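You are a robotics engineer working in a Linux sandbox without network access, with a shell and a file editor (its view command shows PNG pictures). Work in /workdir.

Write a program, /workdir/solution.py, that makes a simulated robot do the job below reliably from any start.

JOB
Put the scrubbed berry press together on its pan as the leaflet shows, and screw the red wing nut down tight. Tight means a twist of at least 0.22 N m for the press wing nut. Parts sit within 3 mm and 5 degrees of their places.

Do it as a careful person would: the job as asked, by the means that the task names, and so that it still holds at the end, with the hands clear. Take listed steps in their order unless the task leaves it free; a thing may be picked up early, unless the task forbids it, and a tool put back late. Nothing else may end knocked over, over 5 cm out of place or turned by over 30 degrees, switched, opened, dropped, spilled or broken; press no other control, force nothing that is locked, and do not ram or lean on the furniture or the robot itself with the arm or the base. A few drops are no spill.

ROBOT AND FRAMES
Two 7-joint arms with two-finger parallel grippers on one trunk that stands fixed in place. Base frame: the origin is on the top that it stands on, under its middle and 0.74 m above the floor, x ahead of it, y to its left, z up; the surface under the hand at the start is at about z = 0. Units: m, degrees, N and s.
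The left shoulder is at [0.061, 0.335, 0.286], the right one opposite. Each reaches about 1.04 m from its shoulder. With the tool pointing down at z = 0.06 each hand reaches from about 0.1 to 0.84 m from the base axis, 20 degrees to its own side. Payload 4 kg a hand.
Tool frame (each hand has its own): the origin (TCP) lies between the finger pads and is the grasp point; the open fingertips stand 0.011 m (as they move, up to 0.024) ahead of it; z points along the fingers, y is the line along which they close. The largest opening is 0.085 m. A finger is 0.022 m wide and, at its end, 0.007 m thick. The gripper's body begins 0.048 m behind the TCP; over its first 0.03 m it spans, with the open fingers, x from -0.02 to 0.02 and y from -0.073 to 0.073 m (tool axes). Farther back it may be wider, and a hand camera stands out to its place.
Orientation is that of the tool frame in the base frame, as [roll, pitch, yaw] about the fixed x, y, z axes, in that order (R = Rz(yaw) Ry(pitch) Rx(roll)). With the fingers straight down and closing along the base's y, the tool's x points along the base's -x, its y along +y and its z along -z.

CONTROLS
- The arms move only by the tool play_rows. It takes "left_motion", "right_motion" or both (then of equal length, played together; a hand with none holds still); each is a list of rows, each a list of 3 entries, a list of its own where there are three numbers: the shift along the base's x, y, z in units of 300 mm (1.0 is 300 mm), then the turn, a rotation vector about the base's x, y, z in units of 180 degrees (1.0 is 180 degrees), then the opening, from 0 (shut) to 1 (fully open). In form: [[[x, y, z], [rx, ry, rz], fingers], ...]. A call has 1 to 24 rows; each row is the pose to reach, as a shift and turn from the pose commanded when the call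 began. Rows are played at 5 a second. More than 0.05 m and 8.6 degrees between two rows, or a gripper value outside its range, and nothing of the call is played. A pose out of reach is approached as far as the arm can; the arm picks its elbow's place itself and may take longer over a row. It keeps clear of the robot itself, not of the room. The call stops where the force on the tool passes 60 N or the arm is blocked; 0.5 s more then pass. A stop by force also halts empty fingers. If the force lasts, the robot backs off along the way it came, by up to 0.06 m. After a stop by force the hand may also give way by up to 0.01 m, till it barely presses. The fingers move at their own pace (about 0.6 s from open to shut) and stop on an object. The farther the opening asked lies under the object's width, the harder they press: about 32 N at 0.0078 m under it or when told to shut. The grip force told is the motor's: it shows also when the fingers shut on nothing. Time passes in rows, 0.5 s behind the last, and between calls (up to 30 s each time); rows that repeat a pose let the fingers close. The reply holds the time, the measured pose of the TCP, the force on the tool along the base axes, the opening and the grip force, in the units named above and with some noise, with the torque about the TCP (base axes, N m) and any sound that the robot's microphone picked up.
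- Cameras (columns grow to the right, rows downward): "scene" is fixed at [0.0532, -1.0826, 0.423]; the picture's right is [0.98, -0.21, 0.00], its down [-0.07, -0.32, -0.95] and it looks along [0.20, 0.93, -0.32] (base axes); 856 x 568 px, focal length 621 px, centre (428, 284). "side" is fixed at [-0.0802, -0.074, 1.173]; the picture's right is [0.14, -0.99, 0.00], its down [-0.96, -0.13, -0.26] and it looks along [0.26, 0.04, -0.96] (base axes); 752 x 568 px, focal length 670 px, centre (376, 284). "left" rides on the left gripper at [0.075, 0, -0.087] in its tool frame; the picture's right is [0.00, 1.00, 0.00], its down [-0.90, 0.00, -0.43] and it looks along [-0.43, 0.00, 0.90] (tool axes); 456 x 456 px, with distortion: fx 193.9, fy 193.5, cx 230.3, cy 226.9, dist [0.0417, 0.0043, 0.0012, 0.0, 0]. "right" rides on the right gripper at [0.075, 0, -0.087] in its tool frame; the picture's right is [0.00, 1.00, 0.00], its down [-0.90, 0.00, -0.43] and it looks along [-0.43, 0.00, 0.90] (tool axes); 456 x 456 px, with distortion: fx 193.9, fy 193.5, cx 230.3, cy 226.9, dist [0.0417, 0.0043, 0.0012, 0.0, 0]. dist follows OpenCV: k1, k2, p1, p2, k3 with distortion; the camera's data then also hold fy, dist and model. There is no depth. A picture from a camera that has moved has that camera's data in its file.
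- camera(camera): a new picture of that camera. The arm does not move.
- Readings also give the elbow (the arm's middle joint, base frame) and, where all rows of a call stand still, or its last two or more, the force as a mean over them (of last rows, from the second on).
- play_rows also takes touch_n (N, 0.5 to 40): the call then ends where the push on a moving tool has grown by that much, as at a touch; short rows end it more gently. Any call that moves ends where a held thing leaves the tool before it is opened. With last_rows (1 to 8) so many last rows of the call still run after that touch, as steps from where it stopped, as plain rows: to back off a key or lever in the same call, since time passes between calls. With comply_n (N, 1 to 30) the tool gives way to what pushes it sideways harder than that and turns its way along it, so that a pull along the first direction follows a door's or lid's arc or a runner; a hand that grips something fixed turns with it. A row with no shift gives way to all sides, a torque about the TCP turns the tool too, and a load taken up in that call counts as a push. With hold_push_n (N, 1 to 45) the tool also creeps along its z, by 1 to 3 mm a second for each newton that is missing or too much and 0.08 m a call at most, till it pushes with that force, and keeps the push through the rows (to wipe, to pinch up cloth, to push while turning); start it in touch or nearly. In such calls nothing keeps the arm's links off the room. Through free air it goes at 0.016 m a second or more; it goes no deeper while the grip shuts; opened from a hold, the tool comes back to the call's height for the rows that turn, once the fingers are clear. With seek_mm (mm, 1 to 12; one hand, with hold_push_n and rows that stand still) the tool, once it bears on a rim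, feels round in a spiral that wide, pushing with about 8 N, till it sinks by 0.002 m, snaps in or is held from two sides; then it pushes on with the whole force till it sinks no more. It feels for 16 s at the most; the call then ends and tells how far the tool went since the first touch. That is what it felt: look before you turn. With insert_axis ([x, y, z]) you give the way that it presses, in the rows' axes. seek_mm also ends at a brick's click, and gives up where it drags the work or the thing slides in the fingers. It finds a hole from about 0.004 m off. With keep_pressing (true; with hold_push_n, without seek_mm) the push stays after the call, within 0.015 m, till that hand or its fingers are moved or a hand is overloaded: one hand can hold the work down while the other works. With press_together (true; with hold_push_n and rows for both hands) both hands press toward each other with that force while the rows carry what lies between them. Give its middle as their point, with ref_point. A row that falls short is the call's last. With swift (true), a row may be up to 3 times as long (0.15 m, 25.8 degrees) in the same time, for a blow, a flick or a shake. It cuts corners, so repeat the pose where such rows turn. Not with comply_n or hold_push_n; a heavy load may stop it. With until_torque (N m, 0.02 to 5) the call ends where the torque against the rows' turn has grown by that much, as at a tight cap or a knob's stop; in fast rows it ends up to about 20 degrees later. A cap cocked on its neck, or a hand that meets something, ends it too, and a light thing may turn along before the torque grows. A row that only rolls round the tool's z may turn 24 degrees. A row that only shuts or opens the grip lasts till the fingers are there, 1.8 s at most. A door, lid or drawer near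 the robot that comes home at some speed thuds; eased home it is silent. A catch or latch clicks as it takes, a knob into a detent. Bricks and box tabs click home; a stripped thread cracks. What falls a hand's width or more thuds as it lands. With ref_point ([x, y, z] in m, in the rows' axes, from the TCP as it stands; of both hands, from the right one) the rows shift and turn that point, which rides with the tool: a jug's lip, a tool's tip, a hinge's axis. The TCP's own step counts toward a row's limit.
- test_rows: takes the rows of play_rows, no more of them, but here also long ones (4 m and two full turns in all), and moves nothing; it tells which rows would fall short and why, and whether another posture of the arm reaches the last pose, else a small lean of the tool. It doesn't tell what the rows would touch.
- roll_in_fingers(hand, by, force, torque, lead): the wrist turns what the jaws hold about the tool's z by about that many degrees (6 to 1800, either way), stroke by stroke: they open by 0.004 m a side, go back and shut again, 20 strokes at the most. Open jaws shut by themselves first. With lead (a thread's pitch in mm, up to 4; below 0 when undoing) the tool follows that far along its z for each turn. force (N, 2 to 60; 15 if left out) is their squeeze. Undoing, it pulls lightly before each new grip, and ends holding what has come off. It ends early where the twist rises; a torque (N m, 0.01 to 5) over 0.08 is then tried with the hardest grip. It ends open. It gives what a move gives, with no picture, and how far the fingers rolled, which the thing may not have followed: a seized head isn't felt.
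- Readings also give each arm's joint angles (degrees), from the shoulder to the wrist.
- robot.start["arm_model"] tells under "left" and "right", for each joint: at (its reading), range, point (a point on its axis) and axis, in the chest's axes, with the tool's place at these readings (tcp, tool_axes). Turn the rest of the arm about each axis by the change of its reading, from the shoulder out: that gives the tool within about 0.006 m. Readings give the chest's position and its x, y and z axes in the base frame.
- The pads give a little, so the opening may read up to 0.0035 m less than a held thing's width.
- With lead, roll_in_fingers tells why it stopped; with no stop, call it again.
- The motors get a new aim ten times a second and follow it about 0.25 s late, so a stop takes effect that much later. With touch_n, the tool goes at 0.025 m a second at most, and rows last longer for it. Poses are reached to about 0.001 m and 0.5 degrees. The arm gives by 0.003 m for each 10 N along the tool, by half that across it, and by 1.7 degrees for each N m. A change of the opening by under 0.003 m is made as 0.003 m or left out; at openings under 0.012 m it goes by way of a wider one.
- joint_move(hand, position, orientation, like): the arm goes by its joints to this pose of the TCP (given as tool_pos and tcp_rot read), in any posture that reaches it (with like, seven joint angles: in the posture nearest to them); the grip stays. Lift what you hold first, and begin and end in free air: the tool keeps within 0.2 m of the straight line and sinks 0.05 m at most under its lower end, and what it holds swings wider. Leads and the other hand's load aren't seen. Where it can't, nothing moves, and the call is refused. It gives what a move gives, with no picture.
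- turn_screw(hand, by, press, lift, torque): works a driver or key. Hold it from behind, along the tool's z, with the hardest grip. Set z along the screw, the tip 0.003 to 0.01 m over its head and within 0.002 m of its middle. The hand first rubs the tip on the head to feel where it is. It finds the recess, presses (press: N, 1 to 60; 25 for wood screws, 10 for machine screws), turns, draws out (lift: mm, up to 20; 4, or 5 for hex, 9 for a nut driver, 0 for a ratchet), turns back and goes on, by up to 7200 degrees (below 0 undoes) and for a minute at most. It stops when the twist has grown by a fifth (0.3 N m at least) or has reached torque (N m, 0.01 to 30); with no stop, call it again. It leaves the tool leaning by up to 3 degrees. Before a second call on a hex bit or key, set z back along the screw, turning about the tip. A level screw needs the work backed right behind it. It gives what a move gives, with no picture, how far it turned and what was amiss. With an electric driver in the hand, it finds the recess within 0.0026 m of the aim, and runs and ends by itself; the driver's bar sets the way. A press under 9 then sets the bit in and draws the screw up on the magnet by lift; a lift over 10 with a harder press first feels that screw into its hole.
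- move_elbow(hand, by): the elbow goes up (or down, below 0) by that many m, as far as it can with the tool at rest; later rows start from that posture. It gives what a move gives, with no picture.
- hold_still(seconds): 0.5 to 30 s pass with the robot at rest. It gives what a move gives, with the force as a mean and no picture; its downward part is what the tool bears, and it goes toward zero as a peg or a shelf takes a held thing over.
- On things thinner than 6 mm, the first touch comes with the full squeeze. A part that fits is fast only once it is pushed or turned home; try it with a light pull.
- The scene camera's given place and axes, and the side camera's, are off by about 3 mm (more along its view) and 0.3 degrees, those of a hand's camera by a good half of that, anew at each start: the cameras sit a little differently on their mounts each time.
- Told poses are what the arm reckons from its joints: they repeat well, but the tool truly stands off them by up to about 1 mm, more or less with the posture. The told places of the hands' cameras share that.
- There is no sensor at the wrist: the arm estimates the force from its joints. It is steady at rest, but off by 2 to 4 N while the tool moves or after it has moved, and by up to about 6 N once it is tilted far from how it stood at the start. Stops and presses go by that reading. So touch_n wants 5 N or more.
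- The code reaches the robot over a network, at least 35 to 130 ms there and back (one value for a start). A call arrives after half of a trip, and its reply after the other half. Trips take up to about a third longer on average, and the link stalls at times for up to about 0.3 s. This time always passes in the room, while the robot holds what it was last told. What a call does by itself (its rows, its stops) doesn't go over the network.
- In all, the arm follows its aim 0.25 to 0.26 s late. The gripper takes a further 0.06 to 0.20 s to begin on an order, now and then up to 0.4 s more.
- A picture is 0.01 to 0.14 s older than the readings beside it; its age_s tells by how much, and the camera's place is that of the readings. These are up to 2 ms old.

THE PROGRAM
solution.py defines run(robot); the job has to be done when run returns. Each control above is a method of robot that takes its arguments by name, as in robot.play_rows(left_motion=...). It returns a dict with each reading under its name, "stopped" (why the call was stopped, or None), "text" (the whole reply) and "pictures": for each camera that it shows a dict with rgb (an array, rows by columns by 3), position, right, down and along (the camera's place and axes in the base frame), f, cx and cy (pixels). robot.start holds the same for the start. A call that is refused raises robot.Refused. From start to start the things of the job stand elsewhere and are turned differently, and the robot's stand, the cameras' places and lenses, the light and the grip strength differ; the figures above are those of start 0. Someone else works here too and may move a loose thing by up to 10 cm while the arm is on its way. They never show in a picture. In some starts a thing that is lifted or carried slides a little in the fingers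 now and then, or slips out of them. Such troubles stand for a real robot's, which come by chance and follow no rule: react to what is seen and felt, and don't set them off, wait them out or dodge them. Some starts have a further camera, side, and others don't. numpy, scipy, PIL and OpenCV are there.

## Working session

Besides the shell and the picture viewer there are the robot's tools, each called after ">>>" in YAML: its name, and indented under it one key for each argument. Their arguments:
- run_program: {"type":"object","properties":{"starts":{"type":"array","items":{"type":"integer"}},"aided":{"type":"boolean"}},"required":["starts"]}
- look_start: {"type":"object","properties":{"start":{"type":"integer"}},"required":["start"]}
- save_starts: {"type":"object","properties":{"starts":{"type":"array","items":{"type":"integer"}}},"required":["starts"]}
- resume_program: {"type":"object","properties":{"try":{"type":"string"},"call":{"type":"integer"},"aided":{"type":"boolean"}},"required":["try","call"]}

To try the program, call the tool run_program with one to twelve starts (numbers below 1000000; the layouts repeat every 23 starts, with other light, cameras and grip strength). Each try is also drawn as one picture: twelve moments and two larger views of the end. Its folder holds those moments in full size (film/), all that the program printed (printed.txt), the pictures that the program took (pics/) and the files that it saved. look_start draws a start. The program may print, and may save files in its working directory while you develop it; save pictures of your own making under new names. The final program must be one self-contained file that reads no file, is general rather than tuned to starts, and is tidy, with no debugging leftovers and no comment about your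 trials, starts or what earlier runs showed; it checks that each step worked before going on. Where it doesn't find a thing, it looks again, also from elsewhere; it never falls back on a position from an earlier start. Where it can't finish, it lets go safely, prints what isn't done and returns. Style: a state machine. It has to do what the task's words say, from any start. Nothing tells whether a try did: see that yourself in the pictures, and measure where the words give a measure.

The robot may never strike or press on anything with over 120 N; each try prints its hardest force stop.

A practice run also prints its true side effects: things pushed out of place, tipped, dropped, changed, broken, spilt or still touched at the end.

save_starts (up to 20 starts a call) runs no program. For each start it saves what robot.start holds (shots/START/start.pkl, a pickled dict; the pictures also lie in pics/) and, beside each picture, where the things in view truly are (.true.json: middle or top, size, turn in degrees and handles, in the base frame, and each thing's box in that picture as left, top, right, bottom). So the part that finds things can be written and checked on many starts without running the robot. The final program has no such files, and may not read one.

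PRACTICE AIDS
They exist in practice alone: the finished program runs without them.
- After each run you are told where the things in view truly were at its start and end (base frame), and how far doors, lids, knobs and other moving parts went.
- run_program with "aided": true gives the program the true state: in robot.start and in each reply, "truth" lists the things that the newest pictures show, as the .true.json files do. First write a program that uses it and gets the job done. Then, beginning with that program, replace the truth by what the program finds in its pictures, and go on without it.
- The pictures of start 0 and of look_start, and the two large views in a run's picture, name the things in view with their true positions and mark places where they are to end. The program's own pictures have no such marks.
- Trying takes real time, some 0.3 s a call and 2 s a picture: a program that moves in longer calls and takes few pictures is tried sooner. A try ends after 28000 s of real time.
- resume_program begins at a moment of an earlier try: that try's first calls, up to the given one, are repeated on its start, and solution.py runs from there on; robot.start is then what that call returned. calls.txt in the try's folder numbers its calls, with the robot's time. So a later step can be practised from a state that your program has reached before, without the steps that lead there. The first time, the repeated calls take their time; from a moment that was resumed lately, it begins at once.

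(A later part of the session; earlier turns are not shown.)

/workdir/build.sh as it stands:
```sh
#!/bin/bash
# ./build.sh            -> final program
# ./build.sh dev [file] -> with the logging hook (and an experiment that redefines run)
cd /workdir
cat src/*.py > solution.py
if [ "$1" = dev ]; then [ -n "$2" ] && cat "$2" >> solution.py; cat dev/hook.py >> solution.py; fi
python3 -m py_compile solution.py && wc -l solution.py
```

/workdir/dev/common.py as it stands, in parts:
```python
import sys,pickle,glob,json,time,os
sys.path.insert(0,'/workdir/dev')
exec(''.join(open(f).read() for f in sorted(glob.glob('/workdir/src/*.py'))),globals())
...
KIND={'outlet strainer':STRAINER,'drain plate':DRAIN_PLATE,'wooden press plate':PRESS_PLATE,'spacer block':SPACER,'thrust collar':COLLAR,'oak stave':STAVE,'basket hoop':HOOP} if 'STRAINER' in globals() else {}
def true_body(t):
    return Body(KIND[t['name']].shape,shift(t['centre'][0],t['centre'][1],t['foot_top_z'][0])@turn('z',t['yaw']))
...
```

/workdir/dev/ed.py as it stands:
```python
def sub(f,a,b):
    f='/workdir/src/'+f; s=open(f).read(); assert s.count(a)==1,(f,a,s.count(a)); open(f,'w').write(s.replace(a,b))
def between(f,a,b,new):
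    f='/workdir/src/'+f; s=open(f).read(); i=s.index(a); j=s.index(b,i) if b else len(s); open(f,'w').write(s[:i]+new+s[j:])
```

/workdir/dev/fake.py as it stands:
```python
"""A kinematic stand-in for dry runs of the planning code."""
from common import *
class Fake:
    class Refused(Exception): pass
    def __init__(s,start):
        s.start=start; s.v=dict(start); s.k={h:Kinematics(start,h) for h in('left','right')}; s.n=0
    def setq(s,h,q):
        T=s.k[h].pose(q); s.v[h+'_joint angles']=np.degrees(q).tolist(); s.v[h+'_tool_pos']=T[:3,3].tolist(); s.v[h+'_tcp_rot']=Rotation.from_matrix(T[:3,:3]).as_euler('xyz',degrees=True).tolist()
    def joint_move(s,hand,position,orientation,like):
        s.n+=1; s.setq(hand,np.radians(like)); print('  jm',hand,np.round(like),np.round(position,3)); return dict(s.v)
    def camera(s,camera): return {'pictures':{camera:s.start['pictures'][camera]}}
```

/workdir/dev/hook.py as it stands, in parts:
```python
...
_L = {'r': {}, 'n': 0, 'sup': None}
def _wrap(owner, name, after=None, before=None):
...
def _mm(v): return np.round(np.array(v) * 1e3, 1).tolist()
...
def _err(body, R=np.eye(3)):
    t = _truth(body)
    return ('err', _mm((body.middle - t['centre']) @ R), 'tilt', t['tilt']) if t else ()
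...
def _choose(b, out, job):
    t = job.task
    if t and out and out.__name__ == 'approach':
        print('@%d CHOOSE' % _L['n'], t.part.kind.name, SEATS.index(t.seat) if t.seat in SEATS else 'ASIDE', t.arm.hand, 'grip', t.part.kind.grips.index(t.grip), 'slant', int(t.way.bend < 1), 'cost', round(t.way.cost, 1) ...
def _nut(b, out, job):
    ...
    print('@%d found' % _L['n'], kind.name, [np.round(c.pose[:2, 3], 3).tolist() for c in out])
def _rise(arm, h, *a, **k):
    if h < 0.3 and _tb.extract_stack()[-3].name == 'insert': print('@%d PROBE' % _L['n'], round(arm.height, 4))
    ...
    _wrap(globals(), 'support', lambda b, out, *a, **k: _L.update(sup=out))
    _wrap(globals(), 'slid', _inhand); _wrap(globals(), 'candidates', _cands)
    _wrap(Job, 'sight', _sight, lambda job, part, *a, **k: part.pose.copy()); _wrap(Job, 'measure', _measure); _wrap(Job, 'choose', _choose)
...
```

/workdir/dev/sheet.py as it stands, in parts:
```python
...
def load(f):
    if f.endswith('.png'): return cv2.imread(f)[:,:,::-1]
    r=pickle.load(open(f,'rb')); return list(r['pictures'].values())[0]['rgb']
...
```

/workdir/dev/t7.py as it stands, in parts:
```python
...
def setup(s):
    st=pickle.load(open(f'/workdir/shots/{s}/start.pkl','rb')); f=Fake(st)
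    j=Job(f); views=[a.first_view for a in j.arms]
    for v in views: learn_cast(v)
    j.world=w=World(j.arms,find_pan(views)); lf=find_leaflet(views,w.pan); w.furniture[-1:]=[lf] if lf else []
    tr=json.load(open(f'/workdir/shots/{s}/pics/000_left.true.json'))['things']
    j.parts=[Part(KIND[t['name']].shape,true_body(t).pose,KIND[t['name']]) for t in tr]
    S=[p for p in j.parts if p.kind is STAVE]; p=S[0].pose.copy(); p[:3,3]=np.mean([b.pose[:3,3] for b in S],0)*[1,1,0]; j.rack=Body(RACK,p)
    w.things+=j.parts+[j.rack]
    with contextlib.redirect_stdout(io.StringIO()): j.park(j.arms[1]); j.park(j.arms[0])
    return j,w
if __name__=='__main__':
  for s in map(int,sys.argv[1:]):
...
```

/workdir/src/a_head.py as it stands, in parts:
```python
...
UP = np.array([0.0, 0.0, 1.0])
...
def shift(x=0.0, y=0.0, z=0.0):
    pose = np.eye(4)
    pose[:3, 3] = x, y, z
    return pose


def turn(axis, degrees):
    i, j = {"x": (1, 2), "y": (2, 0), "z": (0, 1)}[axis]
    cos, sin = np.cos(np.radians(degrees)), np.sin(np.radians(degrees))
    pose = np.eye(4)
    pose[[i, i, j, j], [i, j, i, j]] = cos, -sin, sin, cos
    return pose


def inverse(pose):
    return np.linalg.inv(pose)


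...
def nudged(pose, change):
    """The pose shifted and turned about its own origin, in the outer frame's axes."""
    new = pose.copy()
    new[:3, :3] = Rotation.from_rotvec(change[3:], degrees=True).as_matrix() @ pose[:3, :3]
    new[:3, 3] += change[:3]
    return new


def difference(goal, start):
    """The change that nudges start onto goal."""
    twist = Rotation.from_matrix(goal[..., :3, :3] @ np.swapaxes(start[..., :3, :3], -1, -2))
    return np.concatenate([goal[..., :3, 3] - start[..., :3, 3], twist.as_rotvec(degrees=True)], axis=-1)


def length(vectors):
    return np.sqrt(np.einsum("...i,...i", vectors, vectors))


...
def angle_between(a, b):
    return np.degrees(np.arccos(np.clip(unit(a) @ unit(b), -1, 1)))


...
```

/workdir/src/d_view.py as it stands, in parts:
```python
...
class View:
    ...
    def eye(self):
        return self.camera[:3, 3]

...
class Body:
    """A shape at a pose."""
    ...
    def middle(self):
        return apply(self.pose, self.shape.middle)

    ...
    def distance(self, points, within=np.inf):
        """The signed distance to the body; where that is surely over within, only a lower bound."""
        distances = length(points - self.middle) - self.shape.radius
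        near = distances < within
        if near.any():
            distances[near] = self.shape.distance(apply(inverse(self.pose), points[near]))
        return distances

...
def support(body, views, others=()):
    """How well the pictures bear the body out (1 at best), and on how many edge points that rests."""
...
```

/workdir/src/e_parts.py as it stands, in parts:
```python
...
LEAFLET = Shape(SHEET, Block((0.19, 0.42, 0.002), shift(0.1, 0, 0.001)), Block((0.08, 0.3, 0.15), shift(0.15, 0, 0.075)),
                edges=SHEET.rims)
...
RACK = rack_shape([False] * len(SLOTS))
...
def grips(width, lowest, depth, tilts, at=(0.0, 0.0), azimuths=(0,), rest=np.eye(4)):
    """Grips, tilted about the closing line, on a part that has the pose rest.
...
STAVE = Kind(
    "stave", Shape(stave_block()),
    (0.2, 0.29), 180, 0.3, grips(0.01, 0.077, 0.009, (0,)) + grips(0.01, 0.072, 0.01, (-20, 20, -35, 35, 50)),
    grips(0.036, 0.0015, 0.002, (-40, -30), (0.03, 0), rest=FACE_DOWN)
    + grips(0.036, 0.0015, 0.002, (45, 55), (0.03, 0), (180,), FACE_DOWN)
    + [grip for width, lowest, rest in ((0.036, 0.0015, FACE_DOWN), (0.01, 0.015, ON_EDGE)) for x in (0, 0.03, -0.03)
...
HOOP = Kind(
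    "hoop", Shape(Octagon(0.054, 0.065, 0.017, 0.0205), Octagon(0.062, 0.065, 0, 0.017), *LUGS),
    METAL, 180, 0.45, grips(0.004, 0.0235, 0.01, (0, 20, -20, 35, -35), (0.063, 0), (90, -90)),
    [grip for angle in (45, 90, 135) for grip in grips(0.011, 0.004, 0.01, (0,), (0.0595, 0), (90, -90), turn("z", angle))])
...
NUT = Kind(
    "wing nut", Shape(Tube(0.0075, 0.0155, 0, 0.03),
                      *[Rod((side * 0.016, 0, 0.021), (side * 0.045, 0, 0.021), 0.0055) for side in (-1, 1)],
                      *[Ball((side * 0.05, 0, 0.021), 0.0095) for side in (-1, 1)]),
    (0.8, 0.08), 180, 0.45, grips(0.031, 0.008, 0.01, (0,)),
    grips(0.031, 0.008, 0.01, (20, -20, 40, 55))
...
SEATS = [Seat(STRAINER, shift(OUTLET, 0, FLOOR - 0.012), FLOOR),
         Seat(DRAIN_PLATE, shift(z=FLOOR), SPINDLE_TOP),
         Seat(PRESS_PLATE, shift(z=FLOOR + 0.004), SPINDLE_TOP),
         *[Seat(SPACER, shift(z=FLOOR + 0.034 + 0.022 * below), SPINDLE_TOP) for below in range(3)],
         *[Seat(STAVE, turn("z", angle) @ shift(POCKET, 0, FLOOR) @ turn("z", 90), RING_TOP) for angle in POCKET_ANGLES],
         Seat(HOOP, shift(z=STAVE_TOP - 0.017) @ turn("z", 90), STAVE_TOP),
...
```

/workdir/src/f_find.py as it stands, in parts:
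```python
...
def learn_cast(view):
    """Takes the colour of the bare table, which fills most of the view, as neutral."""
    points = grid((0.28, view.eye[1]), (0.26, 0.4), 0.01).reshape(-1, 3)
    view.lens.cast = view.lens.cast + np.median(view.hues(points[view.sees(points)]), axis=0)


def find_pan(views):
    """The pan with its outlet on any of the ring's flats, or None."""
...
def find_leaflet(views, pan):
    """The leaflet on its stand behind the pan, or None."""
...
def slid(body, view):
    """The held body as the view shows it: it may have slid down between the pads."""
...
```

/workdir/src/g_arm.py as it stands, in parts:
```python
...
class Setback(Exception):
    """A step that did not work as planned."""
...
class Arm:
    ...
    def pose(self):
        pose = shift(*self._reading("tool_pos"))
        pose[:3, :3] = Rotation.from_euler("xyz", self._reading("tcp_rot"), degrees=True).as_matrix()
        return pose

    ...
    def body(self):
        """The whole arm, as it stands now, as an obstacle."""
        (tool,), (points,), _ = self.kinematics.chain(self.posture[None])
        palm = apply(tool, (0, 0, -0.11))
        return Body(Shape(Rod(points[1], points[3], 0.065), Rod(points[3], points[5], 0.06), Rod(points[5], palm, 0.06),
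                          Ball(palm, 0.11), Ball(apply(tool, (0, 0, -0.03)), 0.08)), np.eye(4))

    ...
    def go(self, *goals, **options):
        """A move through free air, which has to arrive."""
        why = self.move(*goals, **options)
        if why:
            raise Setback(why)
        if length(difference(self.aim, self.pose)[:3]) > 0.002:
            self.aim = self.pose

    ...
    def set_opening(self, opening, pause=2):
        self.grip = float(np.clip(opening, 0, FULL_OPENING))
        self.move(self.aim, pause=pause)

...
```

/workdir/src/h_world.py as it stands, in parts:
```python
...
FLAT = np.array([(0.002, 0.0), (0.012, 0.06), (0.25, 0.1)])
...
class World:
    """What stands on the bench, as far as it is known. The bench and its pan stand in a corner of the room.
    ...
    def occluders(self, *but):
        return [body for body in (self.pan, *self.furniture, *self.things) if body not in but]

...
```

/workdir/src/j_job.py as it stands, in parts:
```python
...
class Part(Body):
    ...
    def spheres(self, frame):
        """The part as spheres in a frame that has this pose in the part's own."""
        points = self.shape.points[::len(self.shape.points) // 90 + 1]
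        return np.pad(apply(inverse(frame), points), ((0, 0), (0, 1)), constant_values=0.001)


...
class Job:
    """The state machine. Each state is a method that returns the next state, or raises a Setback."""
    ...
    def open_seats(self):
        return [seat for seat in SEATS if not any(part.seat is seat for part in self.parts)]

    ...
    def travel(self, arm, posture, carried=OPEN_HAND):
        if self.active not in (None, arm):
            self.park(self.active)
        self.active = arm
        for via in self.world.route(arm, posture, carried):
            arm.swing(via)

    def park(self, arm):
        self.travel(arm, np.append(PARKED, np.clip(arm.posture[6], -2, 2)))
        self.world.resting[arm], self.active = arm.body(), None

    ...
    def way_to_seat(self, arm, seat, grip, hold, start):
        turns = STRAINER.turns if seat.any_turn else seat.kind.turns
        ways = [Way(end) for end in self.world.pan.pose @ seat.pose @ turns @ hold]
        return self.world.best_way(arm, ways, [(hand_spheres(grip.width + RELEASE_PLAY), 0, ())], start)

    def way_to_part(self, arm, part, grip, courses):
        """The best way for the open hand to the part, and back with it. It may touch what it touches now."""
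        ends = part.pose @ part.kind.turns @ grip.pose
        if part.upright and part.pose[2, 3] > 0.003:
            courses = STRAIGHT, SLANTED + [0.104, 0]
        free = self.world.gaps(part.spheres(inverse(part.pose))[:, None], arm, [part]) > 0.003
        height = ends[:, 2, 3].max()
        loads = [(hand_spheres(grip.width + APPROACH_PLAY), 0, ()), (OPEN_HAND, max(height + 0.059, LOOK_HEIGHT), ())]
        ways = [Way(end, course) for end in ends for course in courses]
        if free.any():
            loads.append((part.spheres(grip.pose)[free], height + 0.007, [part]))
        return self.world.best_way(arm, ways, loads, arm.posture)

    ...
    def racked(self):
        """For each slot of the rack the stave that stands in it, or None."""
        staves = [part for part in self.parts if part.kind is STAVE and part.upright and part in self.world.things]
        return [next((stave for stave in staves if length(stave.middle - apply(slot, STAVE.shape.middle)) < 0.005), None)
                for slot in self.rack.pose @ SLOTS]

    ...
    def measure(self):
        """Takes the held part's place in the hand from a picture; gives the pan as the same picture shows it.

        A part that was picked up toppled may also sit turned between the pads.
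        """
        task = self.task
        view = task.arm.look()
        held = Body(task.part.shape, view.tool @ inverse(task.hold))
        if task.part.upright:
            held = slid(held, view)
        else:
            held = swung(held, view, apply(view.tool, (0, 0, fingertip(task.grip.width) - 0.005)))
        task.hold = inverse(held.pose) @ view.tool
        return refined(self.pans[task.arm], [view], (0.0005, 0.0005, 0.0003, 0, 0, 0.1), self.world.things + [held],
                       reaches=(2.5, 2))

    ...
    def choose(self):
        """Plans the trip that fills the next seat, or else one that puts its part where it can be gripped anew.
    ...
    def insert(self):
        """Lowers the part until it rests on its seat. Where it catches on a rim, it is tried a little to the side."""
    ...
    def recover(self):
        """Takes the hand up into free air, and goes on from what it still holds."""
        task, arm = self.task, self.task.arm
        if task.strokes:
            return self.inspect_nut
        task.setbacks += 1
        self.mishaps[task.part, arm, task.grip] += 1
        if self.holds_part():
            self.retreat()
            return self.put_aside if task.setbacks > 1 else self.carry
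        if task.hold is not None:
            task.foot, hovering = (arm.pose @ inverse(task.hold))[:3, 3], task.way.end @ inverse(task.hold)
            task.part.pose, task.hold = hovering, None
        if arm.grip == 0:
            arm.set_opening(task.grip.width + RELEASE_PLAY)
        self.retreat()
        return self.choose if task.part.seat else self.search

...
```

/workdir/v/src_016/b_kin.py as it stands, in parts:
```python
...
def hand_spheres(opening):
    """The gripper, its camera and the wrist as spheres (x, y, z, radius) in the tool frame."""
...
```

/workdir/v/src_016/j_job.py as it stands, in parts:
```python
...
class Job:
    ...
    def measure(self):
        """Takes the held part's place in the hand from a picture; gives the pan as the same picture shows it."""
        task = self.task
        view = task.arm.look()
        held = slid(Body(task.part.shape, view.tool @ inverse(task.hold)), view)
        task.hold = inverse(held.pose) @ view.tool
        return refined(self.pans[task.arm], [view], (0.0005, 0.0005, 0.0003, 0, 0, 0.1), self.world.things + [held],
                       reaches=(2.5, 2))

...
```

```bash
cd /workdir; cat > /tmp/e4.py <<'E'
import sys; sys.path.insert(0,'/workdir/dev')
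from ed import *
J='j_job.py'
sub(J,"if part.upright and part.pose[2, 3] > 0.003:","if part.pose[2, 2] > 0.9 and part.pose[2, 3] > 0.003:")
sub(J,'''        held = Body(task.part.shape, view.tool @ inverse(task.hold))
        if task.part.upright:
            held = slid(held, view)
        else:
''','''        held = slid(Body(task.part.shape, view.tool @ inverse(task.hold)), view)
        if not task.part.upright:
''')
sub(J,'''            task.foot, hovering = (arm.pose @ inverse(task.hold))[:3, 3], task.way.end @ inverse(task.hold)
            task.part.pose, task.hold = hovering, None
''','''            task.foot = (arm.pose @ inverse(task.hold))[:3, 3]
            task.part.pose, task.hold = task.way.end @ inverse(task.hold), None
''')
s=open('/workdir/dev/hook.py').read()
s=s.replace("t.part.kind.grips.index(t.grip), 'slant', int(t.way.bend < 1),","(t.part.kind.grips + t.part.kind.spare_grips).index(t.grip), 'course', t.way.course[0, 0], 'tilt', round(angle_between(t.part.pose[:3, 2], UP)), 'to tilt', round(angle_between(t.seat.pose[:3, 2], UP)),")
s=s.replace("def _rise(","""def _search(b, out, job):
    p = job.task.part
    print('@%d search' % _L['n'], p.kind.name, _mm(p.middle), 'tilt', round(angle_between(p.pose[:3, 2], UP)), *_err(p))
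def _likeliest(b, out, kind, bodies, views, others):
    print('@%d likeliest' % _L['n'], sorted({(round(float(s), 2), n, round(angle_between(b.pose[:3, 2], UP))) for b in bodies for s, n in [support(b, views, others)]})[::-1][:5])
def _swung(b, out, body, view, *a):
    print('@%d swung' % _L['n'], np.round(difference(out.pose, body.pose).reshape(2, 3) @ view.tool[:3, :3] * [[1e3], [1]], 1).ravel().tolist(), 'sup', round(support(out, [view])[0], 2), 'tilt', round(angle_between(out.pose[:3, 2], UP), 1), *_err(out))
def _rise(""")
s=s.replace("    _wrap(globals(), 'slid'","    _wrap(Job, 'search', _search); _wrap(globals(), 'likeliest', _likeliest); _wrap(globals(), 'swung', _swung)\n    _wrap(globals(), 'slid'")
open('/workdir/dev/hook.py','w').write(s)
E
python3 /tmp/e4.py; cat > dev/plan_all.py <<'E'
"""dry planning over the layouts"""
from fake import *
import io,contextlib
def setup(s):
    st=pickle.load(open(f'/workdir/shots/{s}/start.pkl','rb')); f=Fake(st)
    j=Job(f); views=[a.first_view for a in j.arms]
    for v in views: learn_cast(v)
    j.world=w=World(j.arms,find_pan(views)); lf=find_leaflet(views,w.pan)
    w.furniture[-1:]=[lf] if lf else []
    tr=json.load(open(f'/workdir/shots/{s}/pics/000_left.true.json'))['things']
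    j.parts=[Part(KIND[t['name']].shape,true_body(t).pose,KIND[t['name']]) for t in tr]
    S=[p for p in j.parts if p.kind is STAVE]; p=S[0].pose.copy(); p[:3,3]=np.mean([b.pose[:3,3] for b in S],0)*[1,1,0]; j.rack=Body(RACK,p)
    w.things+=j.parts+[j.rack]
    with contextlib.redirect_stdout(io.StringIO()): j.park(j.arms[1]); j.park(j.arms[0])
    return j
def step(j):
    w=j.world; seat=j.open_seats[0]; t0=time.time()
    with contextlib.redirect_stdout(io.StringIO()):
        try:
            j.choose(); t=j.task; part,arm=t.part,t.arm; j.travel(arm,t.way.top); hold=inverse(part.pose)@t.way.end
            w.things.remove(part); back=j.way_to_seat(arm,t.seat,t.grip,hold,arm.posture); j.travel(arm,back.top,np.vstack([hand_spheres(t.grip.width),part.spheres(hold)])); w.things.append(part)
            k=part.kind; tilt=round(angle_between(part.pose[:3,2],UP))
            part.pose=back.end@inverse(hold)
            if t.seat is seat: part.seat=seat
            return f'{k.name[:3]}{"/%d"%tilt if tilt else ""}:{t.way.cost:.1f}{arm.hand[0]}{(k.grips+k.spare_grips).index(t.grip)}{"" if not t.way.course.any() else "f" if t.way.course is FLAT else "s"}{"" if t.seat is seat else "[ASIDE]" if part.upright else "[LAY]"}{"(%ds)"%(time.time()-t0) if time.time()-t0>8 else ""} '
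        except Setback as e:
            part=next(p for p in j.parts if p.kind is seat.kind and not p.seat); part.seat=seat; part.pose=w.pan.pose@seat.pose
            return f'[{e}] '
def fill(j,n):
    for seat in SEATS[:n]:
        p=next((p for p in j.parts if p.kind is seat.kind and not p.seat),None) or Part(seat.kind.shape,None,seat.kind)
        if p not in j.parts: j.parts.append(p); j.world.things.append(p)
        p.seat=seat; p.pose=j.world.pan.pose@seat.pose
if __name__=='__main__':
  for s in map(int,sys.argv[1:]):
    j=setup(s); line=f'{s} '; t0=time.time()
    for n in range(24):
        if j.open_seats[0].kind is NUT: break
        line+=step(j)
    print(line,round(time.time()-t0),flush=True)
E
cat > dev/t17.py <<'E'
from plan_all import *
j=setup(0); fill(j,6)
p=min((p for p in j.parts if p.kind is STAVE),key=lambda p:length(p.middle[:2]-[.2337,.0688]))
p.pose=shift(.2594,.023,.0231)@turn('z',-88)@turn('y',106)@turn('z',90)@shift(z=-.0475)
for n in range(11):
    if j.open_seats[0].kind is STAVE: print(step(j),flush=True)
E
python3 dev/t17.py & python3 dev/plan_all.py 3 8 14; wait
```

```text
sta:0.7l0 
sta:0.6l1 
sta:0.6l1 
sta:0.7l1 
sta:0.7l1 
sta:1.0l0 
sta/106:1.8r12s[LAY] 
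sta:0.7r0 
sta/90:0.8r6[ASIDE] 
sta:0.6r0 
3 str:0.8r0 dra:1.2r3[ASIDE] dra:1.0r0 pre:0.8r0 spa:0.6r0 spa:0.6r0 spa:0.8r1 sta:0.7r0 sta:0.6r1 sta:0.6r1 sta:0.7r0 sta:0.6r1 sta:0.6r1 sta:0.6r1 sta:0.6r1 hoo:1.0l2 col:0.6l0  37
8 str:0.6l0 dra:1.5l3s[ASIDE] dra:1.1l0 pre:0.9l0 spa:0.7l0 spa:0.9l0s spa:0.7r0 sta:0.7r0 sta:0.6r0 sta:0.7r0 sta:0.7r0 sta:0.7r0 sta:0.6r2 sta:1.0r1 sta:1.1r1 hoo:1.0l0 col:0.6l1  33
14 str:0.8r0 dra:1.2r0 pre:0.8r0 spa:0.6r0 spa:0.6r0 spa:0.9l3 sta:0.7l1 sta:0.7r0 sta:0.6r0 sta:0.7r0 sta:0.7r0 sta:0.7r2 sta:0.8r1 sta:0.8r1 hoo:1.0l0 col:1.0l1s  28
```

```bash
cd /workdir; cat > dev/t18.py <<'E'
"""grips on parts near the pan"""
from plan_all import *
for s in (8,14):
    j=setup(s); E=pickle.load(open(f'/workdir/v/end_016_start{s}.pkl','rb')); w=j.world
    w.pan.pose=E['pan']; w.furniture[-1]=Body(LEAFLET,E['leaf']); j.parts=[Part(KINDS[k].shape,p,KINDS[k]) for k,p in E['parts']]; w.things=j.parts+[j.rack]; fill(j,16)
    print(s,step(j),step(j) if j.open_seats else '')
E
cat > dev/t19.py <<'E'
"""each kind at several distances and directions from the pan"""
from plan_all import *
rng=np.random.default_rng(1)
for n in map(int,sys.argv[2:]):
  kind=SEATS[n].kind
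  for r in (0.10,0.12,0.14,0.16):
    line=f'{kind.name} {r} '
    for a in (0,90,150,210,270):
        j=setup(int(sys.argv[1])); w=j.world
        if kind is NUT: j.parts.append(Part(NUT.shape,np.eye(4),NUT)); w.things.append(j.parts[-1])
        fill(j,n); p=next(p for p in j.parts if p.kind is kind and not p.seat)
        for q in j.parts:
            if q is not p and not q.seat: w.things.remove(q)
        j.parts=[q for q in j.parts if q in w.things]; w.things.remove(j.rack)
        p.pose=shift(*w.pan.pose[:3,3])@turn('z',a)@shift(r+0.045*(kind is HOOP))@turn('z',rng.uniform(0,180))
        if min(b.distance(p.points).min() for b in w.occluders(p))<0.002: line+='- '; continue
        line+=step(j)[3:].replace(' on the '+kind.name,'')
    print(line,flush=True)
E
(python3 dev/t18.py; python3 dev/t19.py 5 0 1 2) > /tmp/a.txt 2>&1 & python3 dev/t19.py 5 3 14 15 16 > /tmp/b.txt 2>&1; wait; cat /tmp/a.txt /tmp/b.txt; grep -E 'found|no grip|sight' runs/016_start7/printed.txt | tail -22 | head -8
```

```text
8 win:0.9r10[ASIDE]  win:0.6r0 
14 win:1.0r10[ASIDE]  win:0.7r0 
strainer 0.1 -  grip]  grip]  grip]  grip] 
strainer 0.12 - :1.9l6f[ASIDE] :2.4r6f[ASIDE](8s)  grip] :1.6r6f[ASIDE] 
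strainer 0.14 - :1.0r0 :0.7r0 :1.1r0 :1.1r0 
strainer 0.16 :0.7r0 :0.8r0 :0.7r0 :0.9r0 :0.9r0 
drain plate 0.1 - - - - - 
drain plate 0.12 - -  way leads there] - :2.0r0s 
drain plate 0.14 - :1.8l0s :1.5r3s[ASIDE] :1.6l3s[ASIDE] :1.4r0s 
drain plate 0.16 - :1.8l0s :3.0r2s :1.6l4s[ASIDE] :1.4r0s 
press plate 0.1 - - - - - 
press plate 0.12 - -  way leads there] - :1.6r6f[ASIDE] 
press plate 0.14 - :1.8l0s :3.1r0s :1.5l4s :1.8r0s 
press plate 0.16 - :1.5l0s :2.7r0s :2.0l2 :1.2r0s 
spacer 0.1 - :1.6l5f[ASIDE]  grip]  grip] :1.7r5f[ASIDE](9s) 
spacer 0.12 - :1.5l5f[ASIDE]  way leads there] :2.5l4f[ASIDE] :1.2r5f[ASIDE] 
spacer 0.14 - :1.5l0s :1.5r1s :1.8l1s :1.4r0s 
spacer 0.16 - :1.0l0 :0.9r1 :1.5l1 :0.8r0 
hoop 0.1 - - - - - 
hoop 0.12 - - :1.9r14s[ASIDE]  grip] - 
hoop 0.14 - :1.5l2s :1.4r0s :1.5l2f[ASIDE] :1.1l0 
hoop 0.16 - :1.2l2 :1.0r0  grip] :1.0l0 
collar 0.1 - :1.6l4f[ASIDE]  grip]  grip] :2.8r2s 
collar 0.12 - :1.6l2s  grip] :1.7l1s :1.5r2s 
collar 0.14 - :1.2r0 :1.2r0 :1.4r0 :1.3l0 
collar 0.16 - :0.8r0 :0.7r0 :0.9r0 :0.8l0 
wing nut 0.1 -  grip] - -  grip] 
wing nut 0.12 - :1.5l8f[ASIDE] - - :1.6l15f[ASIDE] 
wing nut 0.14 - :1.5l14[ASIDE]  grip] :1.4l7[ASIDE] :1.0l16[ASIDE] 
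wing nut 0.16 - :1.0l3[ASIDE]  grip]  grip] :1.0l6s[ASIDE] 
@165 sight spacer True [0.9, 107.0] [0.1, -0.2] err [0.4, 0.4, 0.0] tilt 0
@184 sight spacer True [0.87, 67.0] [-0.1, -0.2] err [1.2, 0.8, 0.1] tilt 0
@188 sight spacer True [0.9, 98.0] [0.7, -0.1] err [0.7, -0.2, 0.0] tilt 0
@190 sight spacer False [0.02, 105.0] [0.0, 0.0]
@199 found spacer [[0.383, -0.171]]
Setback in choose: no grip on the spacer
@206 found spacer [[0.383, -0.171]]
Setback in choose: no grip on the spacer
```

```bash
cd /workdir; cat > dev/x5.py <<'E'


# ---- experiment: staves only, with dropped ones
_rng = None
_drops = []
Job.open_seats = property(lambda s: [seat for seat in SEATS[6:14] if not any(p.seat is seat for p in s.parts)])
_grasp = Job.grasp
def grasp(self):
    global _rng
    task, arm = self.task, self.task.arm
    if _rng is None:
        _rng = np.random.default_rng(int(abs(self.readings.robot.start['left_tool_pos'][0] * 1e4)))
        _drops.extend(sorted(_rng.choice(7, 3, replace=False).tolist()))
    done = 8 - sum(r is not None for r in self.racked())
    if not (task.part in self.racked() and _drops and done >= _drops[0]):
        return _grasp(self)
    _drops.pop(0)
    arm.set_opening(0)
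    task.hold = inverse(task.part.pose) @ arm.pose
    self.world.things.remove(task.part)
    h = _rng.choice([0.03, 0.04, 0.06, 0.1])
    start = arm.pose
    arm.go(shift(z=0.025) @ start, stride=0.01)
    off = _rng.normal(size=6) * [0.002, 0.002, 0, 2, 2, 1]
    arm.go(nudged(shift(z=h) @ start, off), stride=0.02)
    print('@%d DROP' % _L['n'], h, np.round(off * [1e3, 1e3, 1, 1, 1, 1], 1).tolist(), 'racked', 8 - done)
    arm.grip = 0.02
    arm.go(shift(z=0.01) @ arm.aim, pause=2)
    raise Setback('dropped on purpose')
Job.grasp = grasp
E
./build.sh dev dev/x5.py
```

```text
1981 solution.py
```

>>> run_program:
  starts: [3,4,9,10,11,15,16,17]
  aided: true

```text
start 3: the program ran to its end; ended at 1093 s after 428 calls; force stops 0; side effects: none; picture: runs/017_start3/film.png
truly, at the start (base frame, m): outlet strainer middle [0.439, -0.308, 0.018], turned 55.0 degrees; drain plate middle [0.152, -0.012, 0.01], turned 16.0 degrees; wooden press plate middle [0.274, -0.279, 0.015], turned 176.0 degrees; spacer block middle [0.447, -0.162, 0.011], turned -21.0 degrees; spacer block middle [0.104, -0.127, 0.011], turned 95.0 degrees; spacer block middle [0.345, -0.518, 0.011], turned -53.0 degrees; thrust collar middle [0.194, -0.165, 0.005], turned 70.0 degrees; oak stave middle [0.327, 0.184, 0.054], turned -76.0 degrees; oak stave middle [0.372, 0.195, 0.054], turned -76.0 degrees; oak stave middle [0.417, 0.205, 0.054], turned -76.0 degrees; oak stave middle [0.461, 0.216, 0.054], turned -76.0 degrees; oak stave middle [0.343, 0.12, 0.054], turned -76.0 degrees; oak stave middle [0.387, 0.13, 0.054], turned -76.0 degrees; oak stave middle [0.432, 0.141, 0.054], turned -76.0 degrees; oak stave middle [0.477, 0.152, 0.054], turned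 -76.0 degrees; basket hoop middle [0.31, 0.385, 0.022], turned -127.0 degrees
truly, at the end (base frame, m): outlet strainer middle [0.439, -0.308, 0.018], turned 55.0 degrees; drain plate middle [0.152, -0.012, 0.01], turned 16.0 degrees; wooden press plate middle [0.274, -0.279, 0.015], turned 176.0 degrees; spacer block middle [0.447, -0.162, 0.011], turned -21.0 degrees; spacer block middle [0.104, -0.127, 0.011], turned 95.0 degrees; spacer block middle [0.345, -0.518, 0.011], turned -53.0 degrees; thrust collar middle [0.194, -0.165, 0.005], turned 70.0 degrees; oak stave middle [0.326, 0.184, 0.054], turned -77.0 degrees; oak stave middle [0.365, 0.193, 0.054], turned -77.0 degrees; oak stave middle [0.34, 0.119, 0.054], turned 104.0 degrees; oak stave middle [0.465, 0.217, 0.054], turned -77.0 degrees; oak stave middle [0.259, -0.075, 0.103], turned -90.0 degrees; oak stave middle [0.385, 0.13, 0.054], turned -77.0 degrees; oak stave middle [0.414, 0.027, 0.005], turned -144.0 degrees; oak stave middle [0.275, -0.115, 0.103], turned 135.0 degrees; basket hoop middle [0.31, 0.385, 0.022], turned -127.0 degrees

start 4: the program ran to its end; ended at 797 s after 399 calls; force stops 0; side effects: none; picture: runs/017_start4/film.png
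truly, at the start (base frame, m): outlet strainer middle [0.279, -0.146, 0.018], turned 86.0 degrees; drain plate middle [0.117, -0.125, 0.01], turned 106.0 degrees; wooden press plate middle [0.377, -0.184, 0.015], turned -141.0 degrees; spacer block middle [0.473, 0.007, 0.011], turned 174.0 degrees; spacer block middle [0.095, 0.064, 0.011], turned 90.0 degrees; spacer block middle [0.652, -0.042, 0.011], turned -65.0 degrees; thrust collar middle [0.276, -0.002, 0.005], turned 159.0 degrees; oak stave middle [0.351, 0.402, 0.054], turned -122.0 degrees; oak stave middle [0.39, 0.377, 0.054], turned -122.0 degrees; oak stave middle [0.429, 0.353, 0.054], turned -122.0 degrees; oak stave middle [0.468, 0.328, 0.054], turned -122.0 degrees; oak stave middle [0.316, 0.346, 0.054], turned -122.0 degrees; oak stave middle [0.355, 0.322, 0.054], turned -122.0 degrees; oak stave middle [0.394, 0.297, 0.054], turned -122.0 degrees; oak stave middle [0.433, 0.273, 0.054], turned -122.0 degrees; basket hoop middle [0.202, 0.58, 0.022], turned -35.0 degrees
truly, at the end (base frame, m): outlet strainer middle [0.279, -0.146, 0.018], turned 86.0 degrees; drain plate middle [0.117, -0.125, 0.01], turned 106.0 degrees; wooden press plate middle [0.377, -0.184, 0.015], turned -141.0 degrees; spacer block middle [0.473, 0.007, 0.011], turned 174.0 degrees; spacer block middle [0.095, 0.064, 0.011], turned 90.0 degrees; spacer block middle [0.652, -0.042, 0.011], turned -65.0 degrees; thrust collar middle [0.276, -0.002, 0.005], turned 159.0 degrees; oak stave middle [0.29, 0.398, 0.005], turned -31.0 degrees; oak stave middle [0.355, 0.214, 0.103], turned -45.0 degrees; oak stave middle [0.371, 0.175, 0.103], turned -90.0 degrees; oak stave middle [0.355, 0.135, 0.103], turned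 -135.0 degrees; oak stave middle [0.315, 0.119, 0.103], turned 180.0 degrees; oak stave middle [0.259, 0.175, 0.103], turned -90.0 degrees; oak stave middle [0.275, 0.135, 0.103], turned -45.0 degrees; oak stave middle [0.315, 0.231, 0.103], turned 0.0 degrees; basket hoop middle [0.202, 0.58, 0.022], turned -35.0 degrees

start 9: the program ran to its end; ended at 1603 s after 580 calls; force stops 0; side effects: none; picture: runs/017_start9/film.png
truly, at the start (base frame, m): outlet strainer middle [0.295, -0.41, 0.018], turned 120.0 degrees; drain plate middle [0.278, -0.276, 0.01], turned -35.0 degrees; wooden press plate middle [0.589, -0.309, 0.015], turned 123.0 degrees; spacer block middle [0.471, -0.489, 0.011], turned -54.0 degrees; spacer block middle [0.139, -0.196, 0.011], turned -97.0 degrees; spacer block middle [0.304, -0.603, 0.011], turned 104.0 degrees; thrust collar middle [0.433, -0.209, 0.005], turned 96.0 degrees; oak stave middle [0.166, 0.128, 0.054], turned -73.0 degrees; oak stave middle [0.21, 0.141, 0.054], turned -73.0 degrees; oak stave middle [0.254, 0.155, 0.054], turned -73.0 degrees; oak stave middle [0.298, 0.168, 0.054], turned -73.0 degrees; oak stave middle [0.185, 0.065, 0.054], turned -73.0 degrees; oak stave middle [0.229, 0.078, 0.054], turned -73.0 degrees; oak stave middle [0.273, 0.091, 0.054], turned -73.0 degrees; oak stave middle [0.317, 0.105, 0.054], turned -73.0 degrees; basket hoop middle [0.363, 0.316, 0.022], turned 29.0 degrees
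truly, at the end (base frame, m): outlet strainer middle [0.295, -0.41, 0.018], turned 120.0 degrees; drain plate middle [0.278, -0.276, 0.01], turned -35.0 degrees; wooden press plate middle [0.589, -0.309, 0.015], turned 123.0 degrees; spacer block middle [0.471, -0.489, 0.011], turned -54.0 degrees; spacer block middle [0.139, -0.196, 0.011], turned -97.0 degrees; spacer block middle [0.304, -0.603, 0.011], turned 104.0 degrees; thrust collar middle [0.433, -0.209, 0.005], turned 96.0 degrees; oak stave middle [0.315, -0.131, 0.103], turned 180.0 degrees; oak stave middle [0.275, -0.115, 0.103], turned 135.0 degrees; oak stave middle [0.248, 0.153, 0.054], turned -73.0 degrees; oak stave middle [0.298, 0.168, 0.054], turned 106.0 degrees; oak stave middle [0.179, 0.064, 0.054], turned -73.0 degrees; oak stave middle [0.22, 0.017, 0.016], turned -60.0 degrees; oak stave middle [0.406, 0.159, 0.005], turned -27.0 degrees; oak stave middle [0.259, -0.075, 0.103], turned -90.0 degrees; basket hoop middle [0.363, 0.316, 0.022], turned 29.0 degrees

start 10: the program ran to its end; ended at 1082 s after 535 calls; force stops 0; side effects: none; picture: runs/017_start10/film.png
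truly, at the start (base frame, m): outlet strainer middle [0.147, 0.054, 0.018], turned 105.0 degrees; drain plate middle [0.172, -0.156, 0.01], turned 8.0 degrees; wooden press plate middle [0.241, -0.555, 0.015], turned 115.0 degrees; spacer block middle [0.547, -0.33, 0.011], turned 154.0 degrees; spacer block middle [0.297, -0.365, 0.011], turned -140.0 degrees; spacer block middle [0.188, -0.379, 0.011], turned -70.0 degrees; thrust collar middle [0.43, -0.474, 0.005], turned 125.0 degrees; oak stave middle [0.174, 0.215, 0.054], turned -91.0 degrees; oak stave middle [0.22, 0.214, 0.054], turned -91.0 degrees; oak stave middle [0.266, 0.213, 0.054], turned -91.0 degrees; oak stave middle [0.312, 0.212, 0.054], turned -91.0 degrees; oak stave middle [0.173, 0.149, 0.054], turned -91.0 degrees; oak stave middle [0.219, 0.148, 0.054], turned -91.0 degrees; oak stave middle [0.265, 0.147, 0.054], turned -91.0 degrees; oak stave middle [0.311, 0.146, 0.054], turned -91.0 degrees; basket hoop middle [0.403, 0.333, 0.022], turned 87.0 degrees
truly, at the end (base frame, m): outlet strainer middle [0.147, 0.054, 0.018], turned 105.0 degrees; drain plate middle [0.172, -0.156, 0.01], turned 8.0 degrees; wooden press plate middle [0.241, -0.555, 0.015], turned 115.0 degrees; spacer block middle [0.547, -0.33, 0.011], turned 154.0 degrees; spacer block middle [0.297, -0.365, 0.011], turned -140.0 degrees; spacer block middle [0.188, -0.379, 0.011], turned -70.0 degrees; thrust collar middle [0.43, -0.474, 0.005], turned 125.0 degrees; oak stave middle [0.371, -0.075, 0.103], turned -90.0 degrees; oak stave middle [0.315, -0.131, 0.103], turned 180.0 degrees; oak stave middle [0.355, -0.115, 0.103], turned -135.0 degrees; oak stave middle [0.355, -0.036, 0.103], turned 135.0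 degrees; oak stave middle [0.315, -0.019, 0.103], turned 0.0 degrees; oak stave middle [0.276, -0.035, 0.103], turned -135.0 degrees; oak stave middle [0.275, -0.115, 0.103], turned 135.0 degrees; oak stave middle [0.259, -0.075, 0.103], turned -90.0 degrees; basket hoop middle [0.403, 0.333, 0.022], turned 87.0 degrees

start 11: the program ran to its end; ended at 907 s after 414 calls; force stops 0; side effects: none; picture: runs/017_start11/film.png
truly, at the start (base frame, m): outlet strainer middle [0.449, -0.141, 0.018], turned -162.0 degrees; drain plate middle [0.18, -0.311, 0.01], turned 178.0 degrees; wooden press plate middle [0.409, -0.538, 0.015], turned -115.0 degrees; spacer block middle [0.105, -0.068, 0.011], turned -144.0 degrees; spacer block middle [0.215, -0.505, 0.011], turned 44.0 degrees; spacer block middle [0.316, -0.398, 0.011], turned -44.0 degrees; thrust collar middle [0.321, -0.249, 0.005], turned 5.0 degrees; oak stave middle [0.139, 0.095, 0.054], turned -75.0 degrees; oak stave middle [0.183, 0.107, 0.054], turned -75.0 degrees; oak stave middle [0.228, 0.119, 0.054], turned -75.0 degrees; oak stave middle [0.272, 0.131, 0.054], turned -75.0 degrees; oak stave middle [0.156, 0.031, 0.054], turned -75.0 degrees; oak stave middle [0.201, 0.044, 0.054], turned -75.0 degrees; oak stave middle [0.245, 0.056, 0.054], turned -75.0 degrees; oak stave middle [0.29, 0.068, 0.054], turned -75.0 degrees; basket hoop middle [0.358, 0.266, 0.022], turned 96.0 degrees
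truly, at the end (base frame, m): outlet strainer middle [0.449, -0.141, 0.018], turned -162.0 degrees; drain plate middle [0.18, -0.311, 0.01], turned 178.0 degrees; wooden press plate middle [0.409, -0.538, 0.015], turned -115.0 degrees; spacer block middle [0.105, -0.068, 0.011], turned -144.0 degrees; spacer block middle [0.215, -0.505, 0.011], turned 44.0 degrees; spacer block middle [0.316, -0.398, 0.011], turned -44.0 degrees; thrust collar middle [0.321, -0.249, 0.005], turned 5.0 degrees; oak stave middle [0.226, -0.165, 0.103], turned 135.0 degrees; oak stave middle [0.265, -0.069, 0.103], turned 180.0 degrees; oak stave middle [0.321, -0.125, 0.103], turned 90.0 degrees; oak stave middle [0.305, -0.086, 0.103], turned -45.0 degrees; oak stave middle [-0.005, 0.081, 0.005], turned 105.0 degrees; oak stave middle [0.265, -0.181, 0.103], turned -180.0 degrees; oak stave middle [0.305, -0.164, 0.103], turned 45.0 degrees; oak stave middle [0.209, -0.125, 0.103], turned -90.0 degrees; basket hoop middle [0.358, 0.266, 0.022], turned 96.0 degrees

start 15: the program ran to its end; ended at 1049 s after 467 calls; force stops 0; side effects: none; picture: runs/017_start15/film.png
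truly, at the start (base frame, m): outlet strainer middle [0.172, 0.132, 0.018], turned 106.0 degrees; drain plate middle [0.15, -0.033, 0.01], turned 68.0 degrees; wooden press plate middle [0.195, -0.405, 0.015], turned 110.0 degrees; spacer block middle [0.146, -0.216, 0.011], turned -114.0 degrees; spacer block middle [0.369, -0.501, 0.011], turned -122.0 degrees; spacer block middle [0.468, -0.287, 0.011], turned 143.0 degrees; thrust collar middle [0.363, -0.23, 0.005], turned -7.0 degrees; oak stave middle [0.248, 0.247, 0.054], turned -91.0 degrees; oak stave middle [0.294, 0.246, 0.054], turned -91.0 degrees; oak stave middle [0.34, 0.245, 0.054], turned -91.0 degrees; oak stave middle [0.386, 0.243, 0.054], turned -91.0 degrees; oak stave middle [0.246, 0.181, 0.054], turned -91.0 degrees; oak stave middle [0.292, 0.18, 0.054], turned -91.0 degrees; oak stave middle [0.338, 0.179, 0.054], turned -91.0 degrees; oak stave middle [0.384, 0.177, 0.054], turned -91.0 degrees; basket hoop middle [0.266, 0.441, 0.022], turned 92.0 degrees
truly, at the end (base frame, m): outlet strainer middle [0.172, 0.132, 0.018], turned 106.0 degrees; drain plate middle [0.15, -0.033, 0.01], turned 68.0 degrees; wooden press plate middle [0.195, -0.405, 0.015], turned 110.0 degrees; spacer block middle [0.146, -0.216, 0.011], turned -114.0 degrees; spacer block middle [0.369, -0.501, 0.011], turned -122.0 degrees; spacer block middle [0.468, -0.287, 0.011], turned 143.0 degrees; thrust collar middle [0.363, -0.23, 0.005], turned -7.0 degrees; oak stave middle [0.315, -0.081, 0.103], turned -180.0 degrees; oak stave middle [0.355, -0.065, 0.103], turned 46.0 degrees; oak stave middle [0.457, 0.148, 0.005], turned 84.0 degrees; oak stave middle [0.458, 0.184, 0.011], turned 74.0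 degrees; oak stave middle [0.262, 0.139, 0.022], turned -176.0 degrees; oak stave middle [0.259, -0.025, 0.103], turned -90.0 degrees; oak stave middle [0.275, -0.065, 0.103], turned -45.0 degrees; oak stave middle [0.371, -0.025, 0.103], turned 90.0 degrees; basket hoop middle [0.266, 0.441, 0.022], turned 92.0 degrees

start 16: the program ran to its end; ended at 776 s after 388 calls; force stops 0; side effects: none; picture: runs/017_start16/film.png
truly, at the start (base frame, m): outlet strainer middle [0.199, -0.389, 0.018], turned -59.0 degrees; drain plate middle [0.29, -0.287, 0.01], turned -130.0 degrees; wooden press plate middle [0.323, -0.484, 0.015], turned -106.0 degrees; spacer block middle [0.167, -0.035, 0.011], turned 117.0 degrees; spacer block middle [0.494, -0.276, 0.011], turned 50.0 degrees; spacer block middle [0.113, -0.124, 0.011], turned 123.0 degrees; thrust collar middle [0.459, -0.188, 0.005], turned -48.0 degrees; oak stave middle [0.184, 0.231, 0.054], turned -90.0 degrees; oak stave middle [0.23, 0.231, 0.054], turned -90.0 degrees; oak stave middle [0.276, 0.231, 0.054], turned -90.0 degrees; oak stave middle [0.322, 0.231, 0.054], turned -90.0 degrees; oak stave middle [0.183, 0.165, 0.054], turned -90.0 degrees; oak stave middle [0.229, 0.165, 0.054], turned -90.0 degrees; oak stave middle [0.275, 0.165, 0.054], turned -90.0 degrees; oak stave middle [0.321, 0.165, 0.054], turned -90.0 degrees; basket hoop middle [0.251, 0.387, 0.022], turned -177.0 degrees
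truly, at the end (base frame, m): outlet strainer middle [0.199, -0.389, 0.018], turned -59.0 degrees; drain plate middle [0.29, -0.287, 0.01], turned -130.0 degrees; wooden press plate middle [0.323, -0.484, 0.015], turned -106.0 degrees; spacer block middle [0.167, -0.035, 0.011], turned 117.0 degrees; spacer block middle [0.494, -0.276, 0.011], turned 50.0 degrees; spacer block middle [0.113, -0.124, 0.011], turned 123.0 degrees; thrust collar middle [0.459, -0.188, 0.005], turned -48.0 degrees; oak stave middle [0.18, -0.225, 0.018], turned -97.0 degrees; oak stave middle [0.355, -0.065, 0.103], turned -135.0 degrees; oak stave middle [0.355, 0.014, 0.103], turned -45.0 degrees; oak stave middle [0.371, -0.025, 0.103], turned 90.0 degrees; oak stave middle [0.259, -0.025, 0.103], turned -90.0 degrees; oak stave middle [0.276, -0.065, 0.103], turned -45.0 degrees; oak stave middle [0.315, -0.081, 0.103], turned 180.0 degrees; oak stave middle [0.184, 0.162, 0.054], turned -90.0 degrees; basket hoop middle [0.251, 0.387, 0.022], turned -177.0 degrees

start 17: the program ran to its end; ended at 1187 s after 562 calls; force stops 0; side effects: none; picture: runs/017_start17/film.png
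truly, at the start (base frame, m): outlet strainer middle [0.144, 0.12, 0.018], turned 149.0 degrees; drain plate middle [0.127, -0.001, 0.01], turned 16.0 degrees; wooden press plate middle [0.136, -0.209, 0.015], turned 61.0 degrees; spacer block middle [0.277, -0.006, 0.011], turned -7.0 degrees; spacer block middle [0.419, -0.002, 0.011], turned -92.0 degrees; spacer block middle [0.281, -0.112, 0.011], turned 170.0 degrees; thrust collar middle [0.398, -0.181, 0.005], turned -76.0 degrees; oak stave middle [0.298, 0.409, 0.054], turned -82.0 degrees; oak stave middle [0.344, 0.415, 0.054], turned -82.0 degrees; oak stave middle [0.389, 0.422, 0.054], turned -82.0 degrees; oak stave middle [0.435, 0.428, 0.054], turned -82.0 degrees; oak stave middle [0.307, 0.344, 0.054], turned -82.0 degrees; oak stave middle [0.353, 0.35, 0.054], turned -82.0 degrees; oak stave middle [0.398, 0.356, 0.054], turned -82.0 degrees; oak stave middle [0.444, 0.362, 0.054], turned -82.0 degrees; basket hoop middle [0.327, 0.584, 0.022], turned -179.0 degrees
truly, at the end (base frame, m): outlet strainer middle [0.144, 0.12, 0.018], turned 149.0 degrees; drain plate middle [0.127, -0.001, 0.01], turned 16.0 degrees; wooden press plate middle [0.136, -0.209, 0.015], turned 61.0 degrees; spacer block middle [0.277, -0.006, 0.011], turned -7.0 degrees; spacer block middle [0.419, -0.002, 0.011], turned -92.0 degrees; spacer block middle [0.281, -0.112, 0.011], turned 170.0 degrees; thrust collar middle [0.398, -0.181, 0.005], turned -76.0 degrees; oak stave middle [0.298, 0.409, 0.054], turned -82.0 degrees; oak stave middle [0.35, 0.416, 0.054], turned -82.0 degrees; oak stave middle [0.355, 0.136, 0.103], turned -135.0 degrees; oak stave middle [0.494, 0.475, 0.005], turned -14.0 degrees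; oak stave middle [0.259, 0.174, 0.103], turned -90.0 degrees; oak stave middle [0.371, 0.175, 0.103], turned -90.0 degrees; oak stave middle [0.315, 0.119, 0.103], turned -180.0 degrees; oak stave middle [0.275, 0.135, 0.103], turned 135.0 degrees; basket hoop middle [0.327, 0.584, 0.022], turned -179.0 degrees
```

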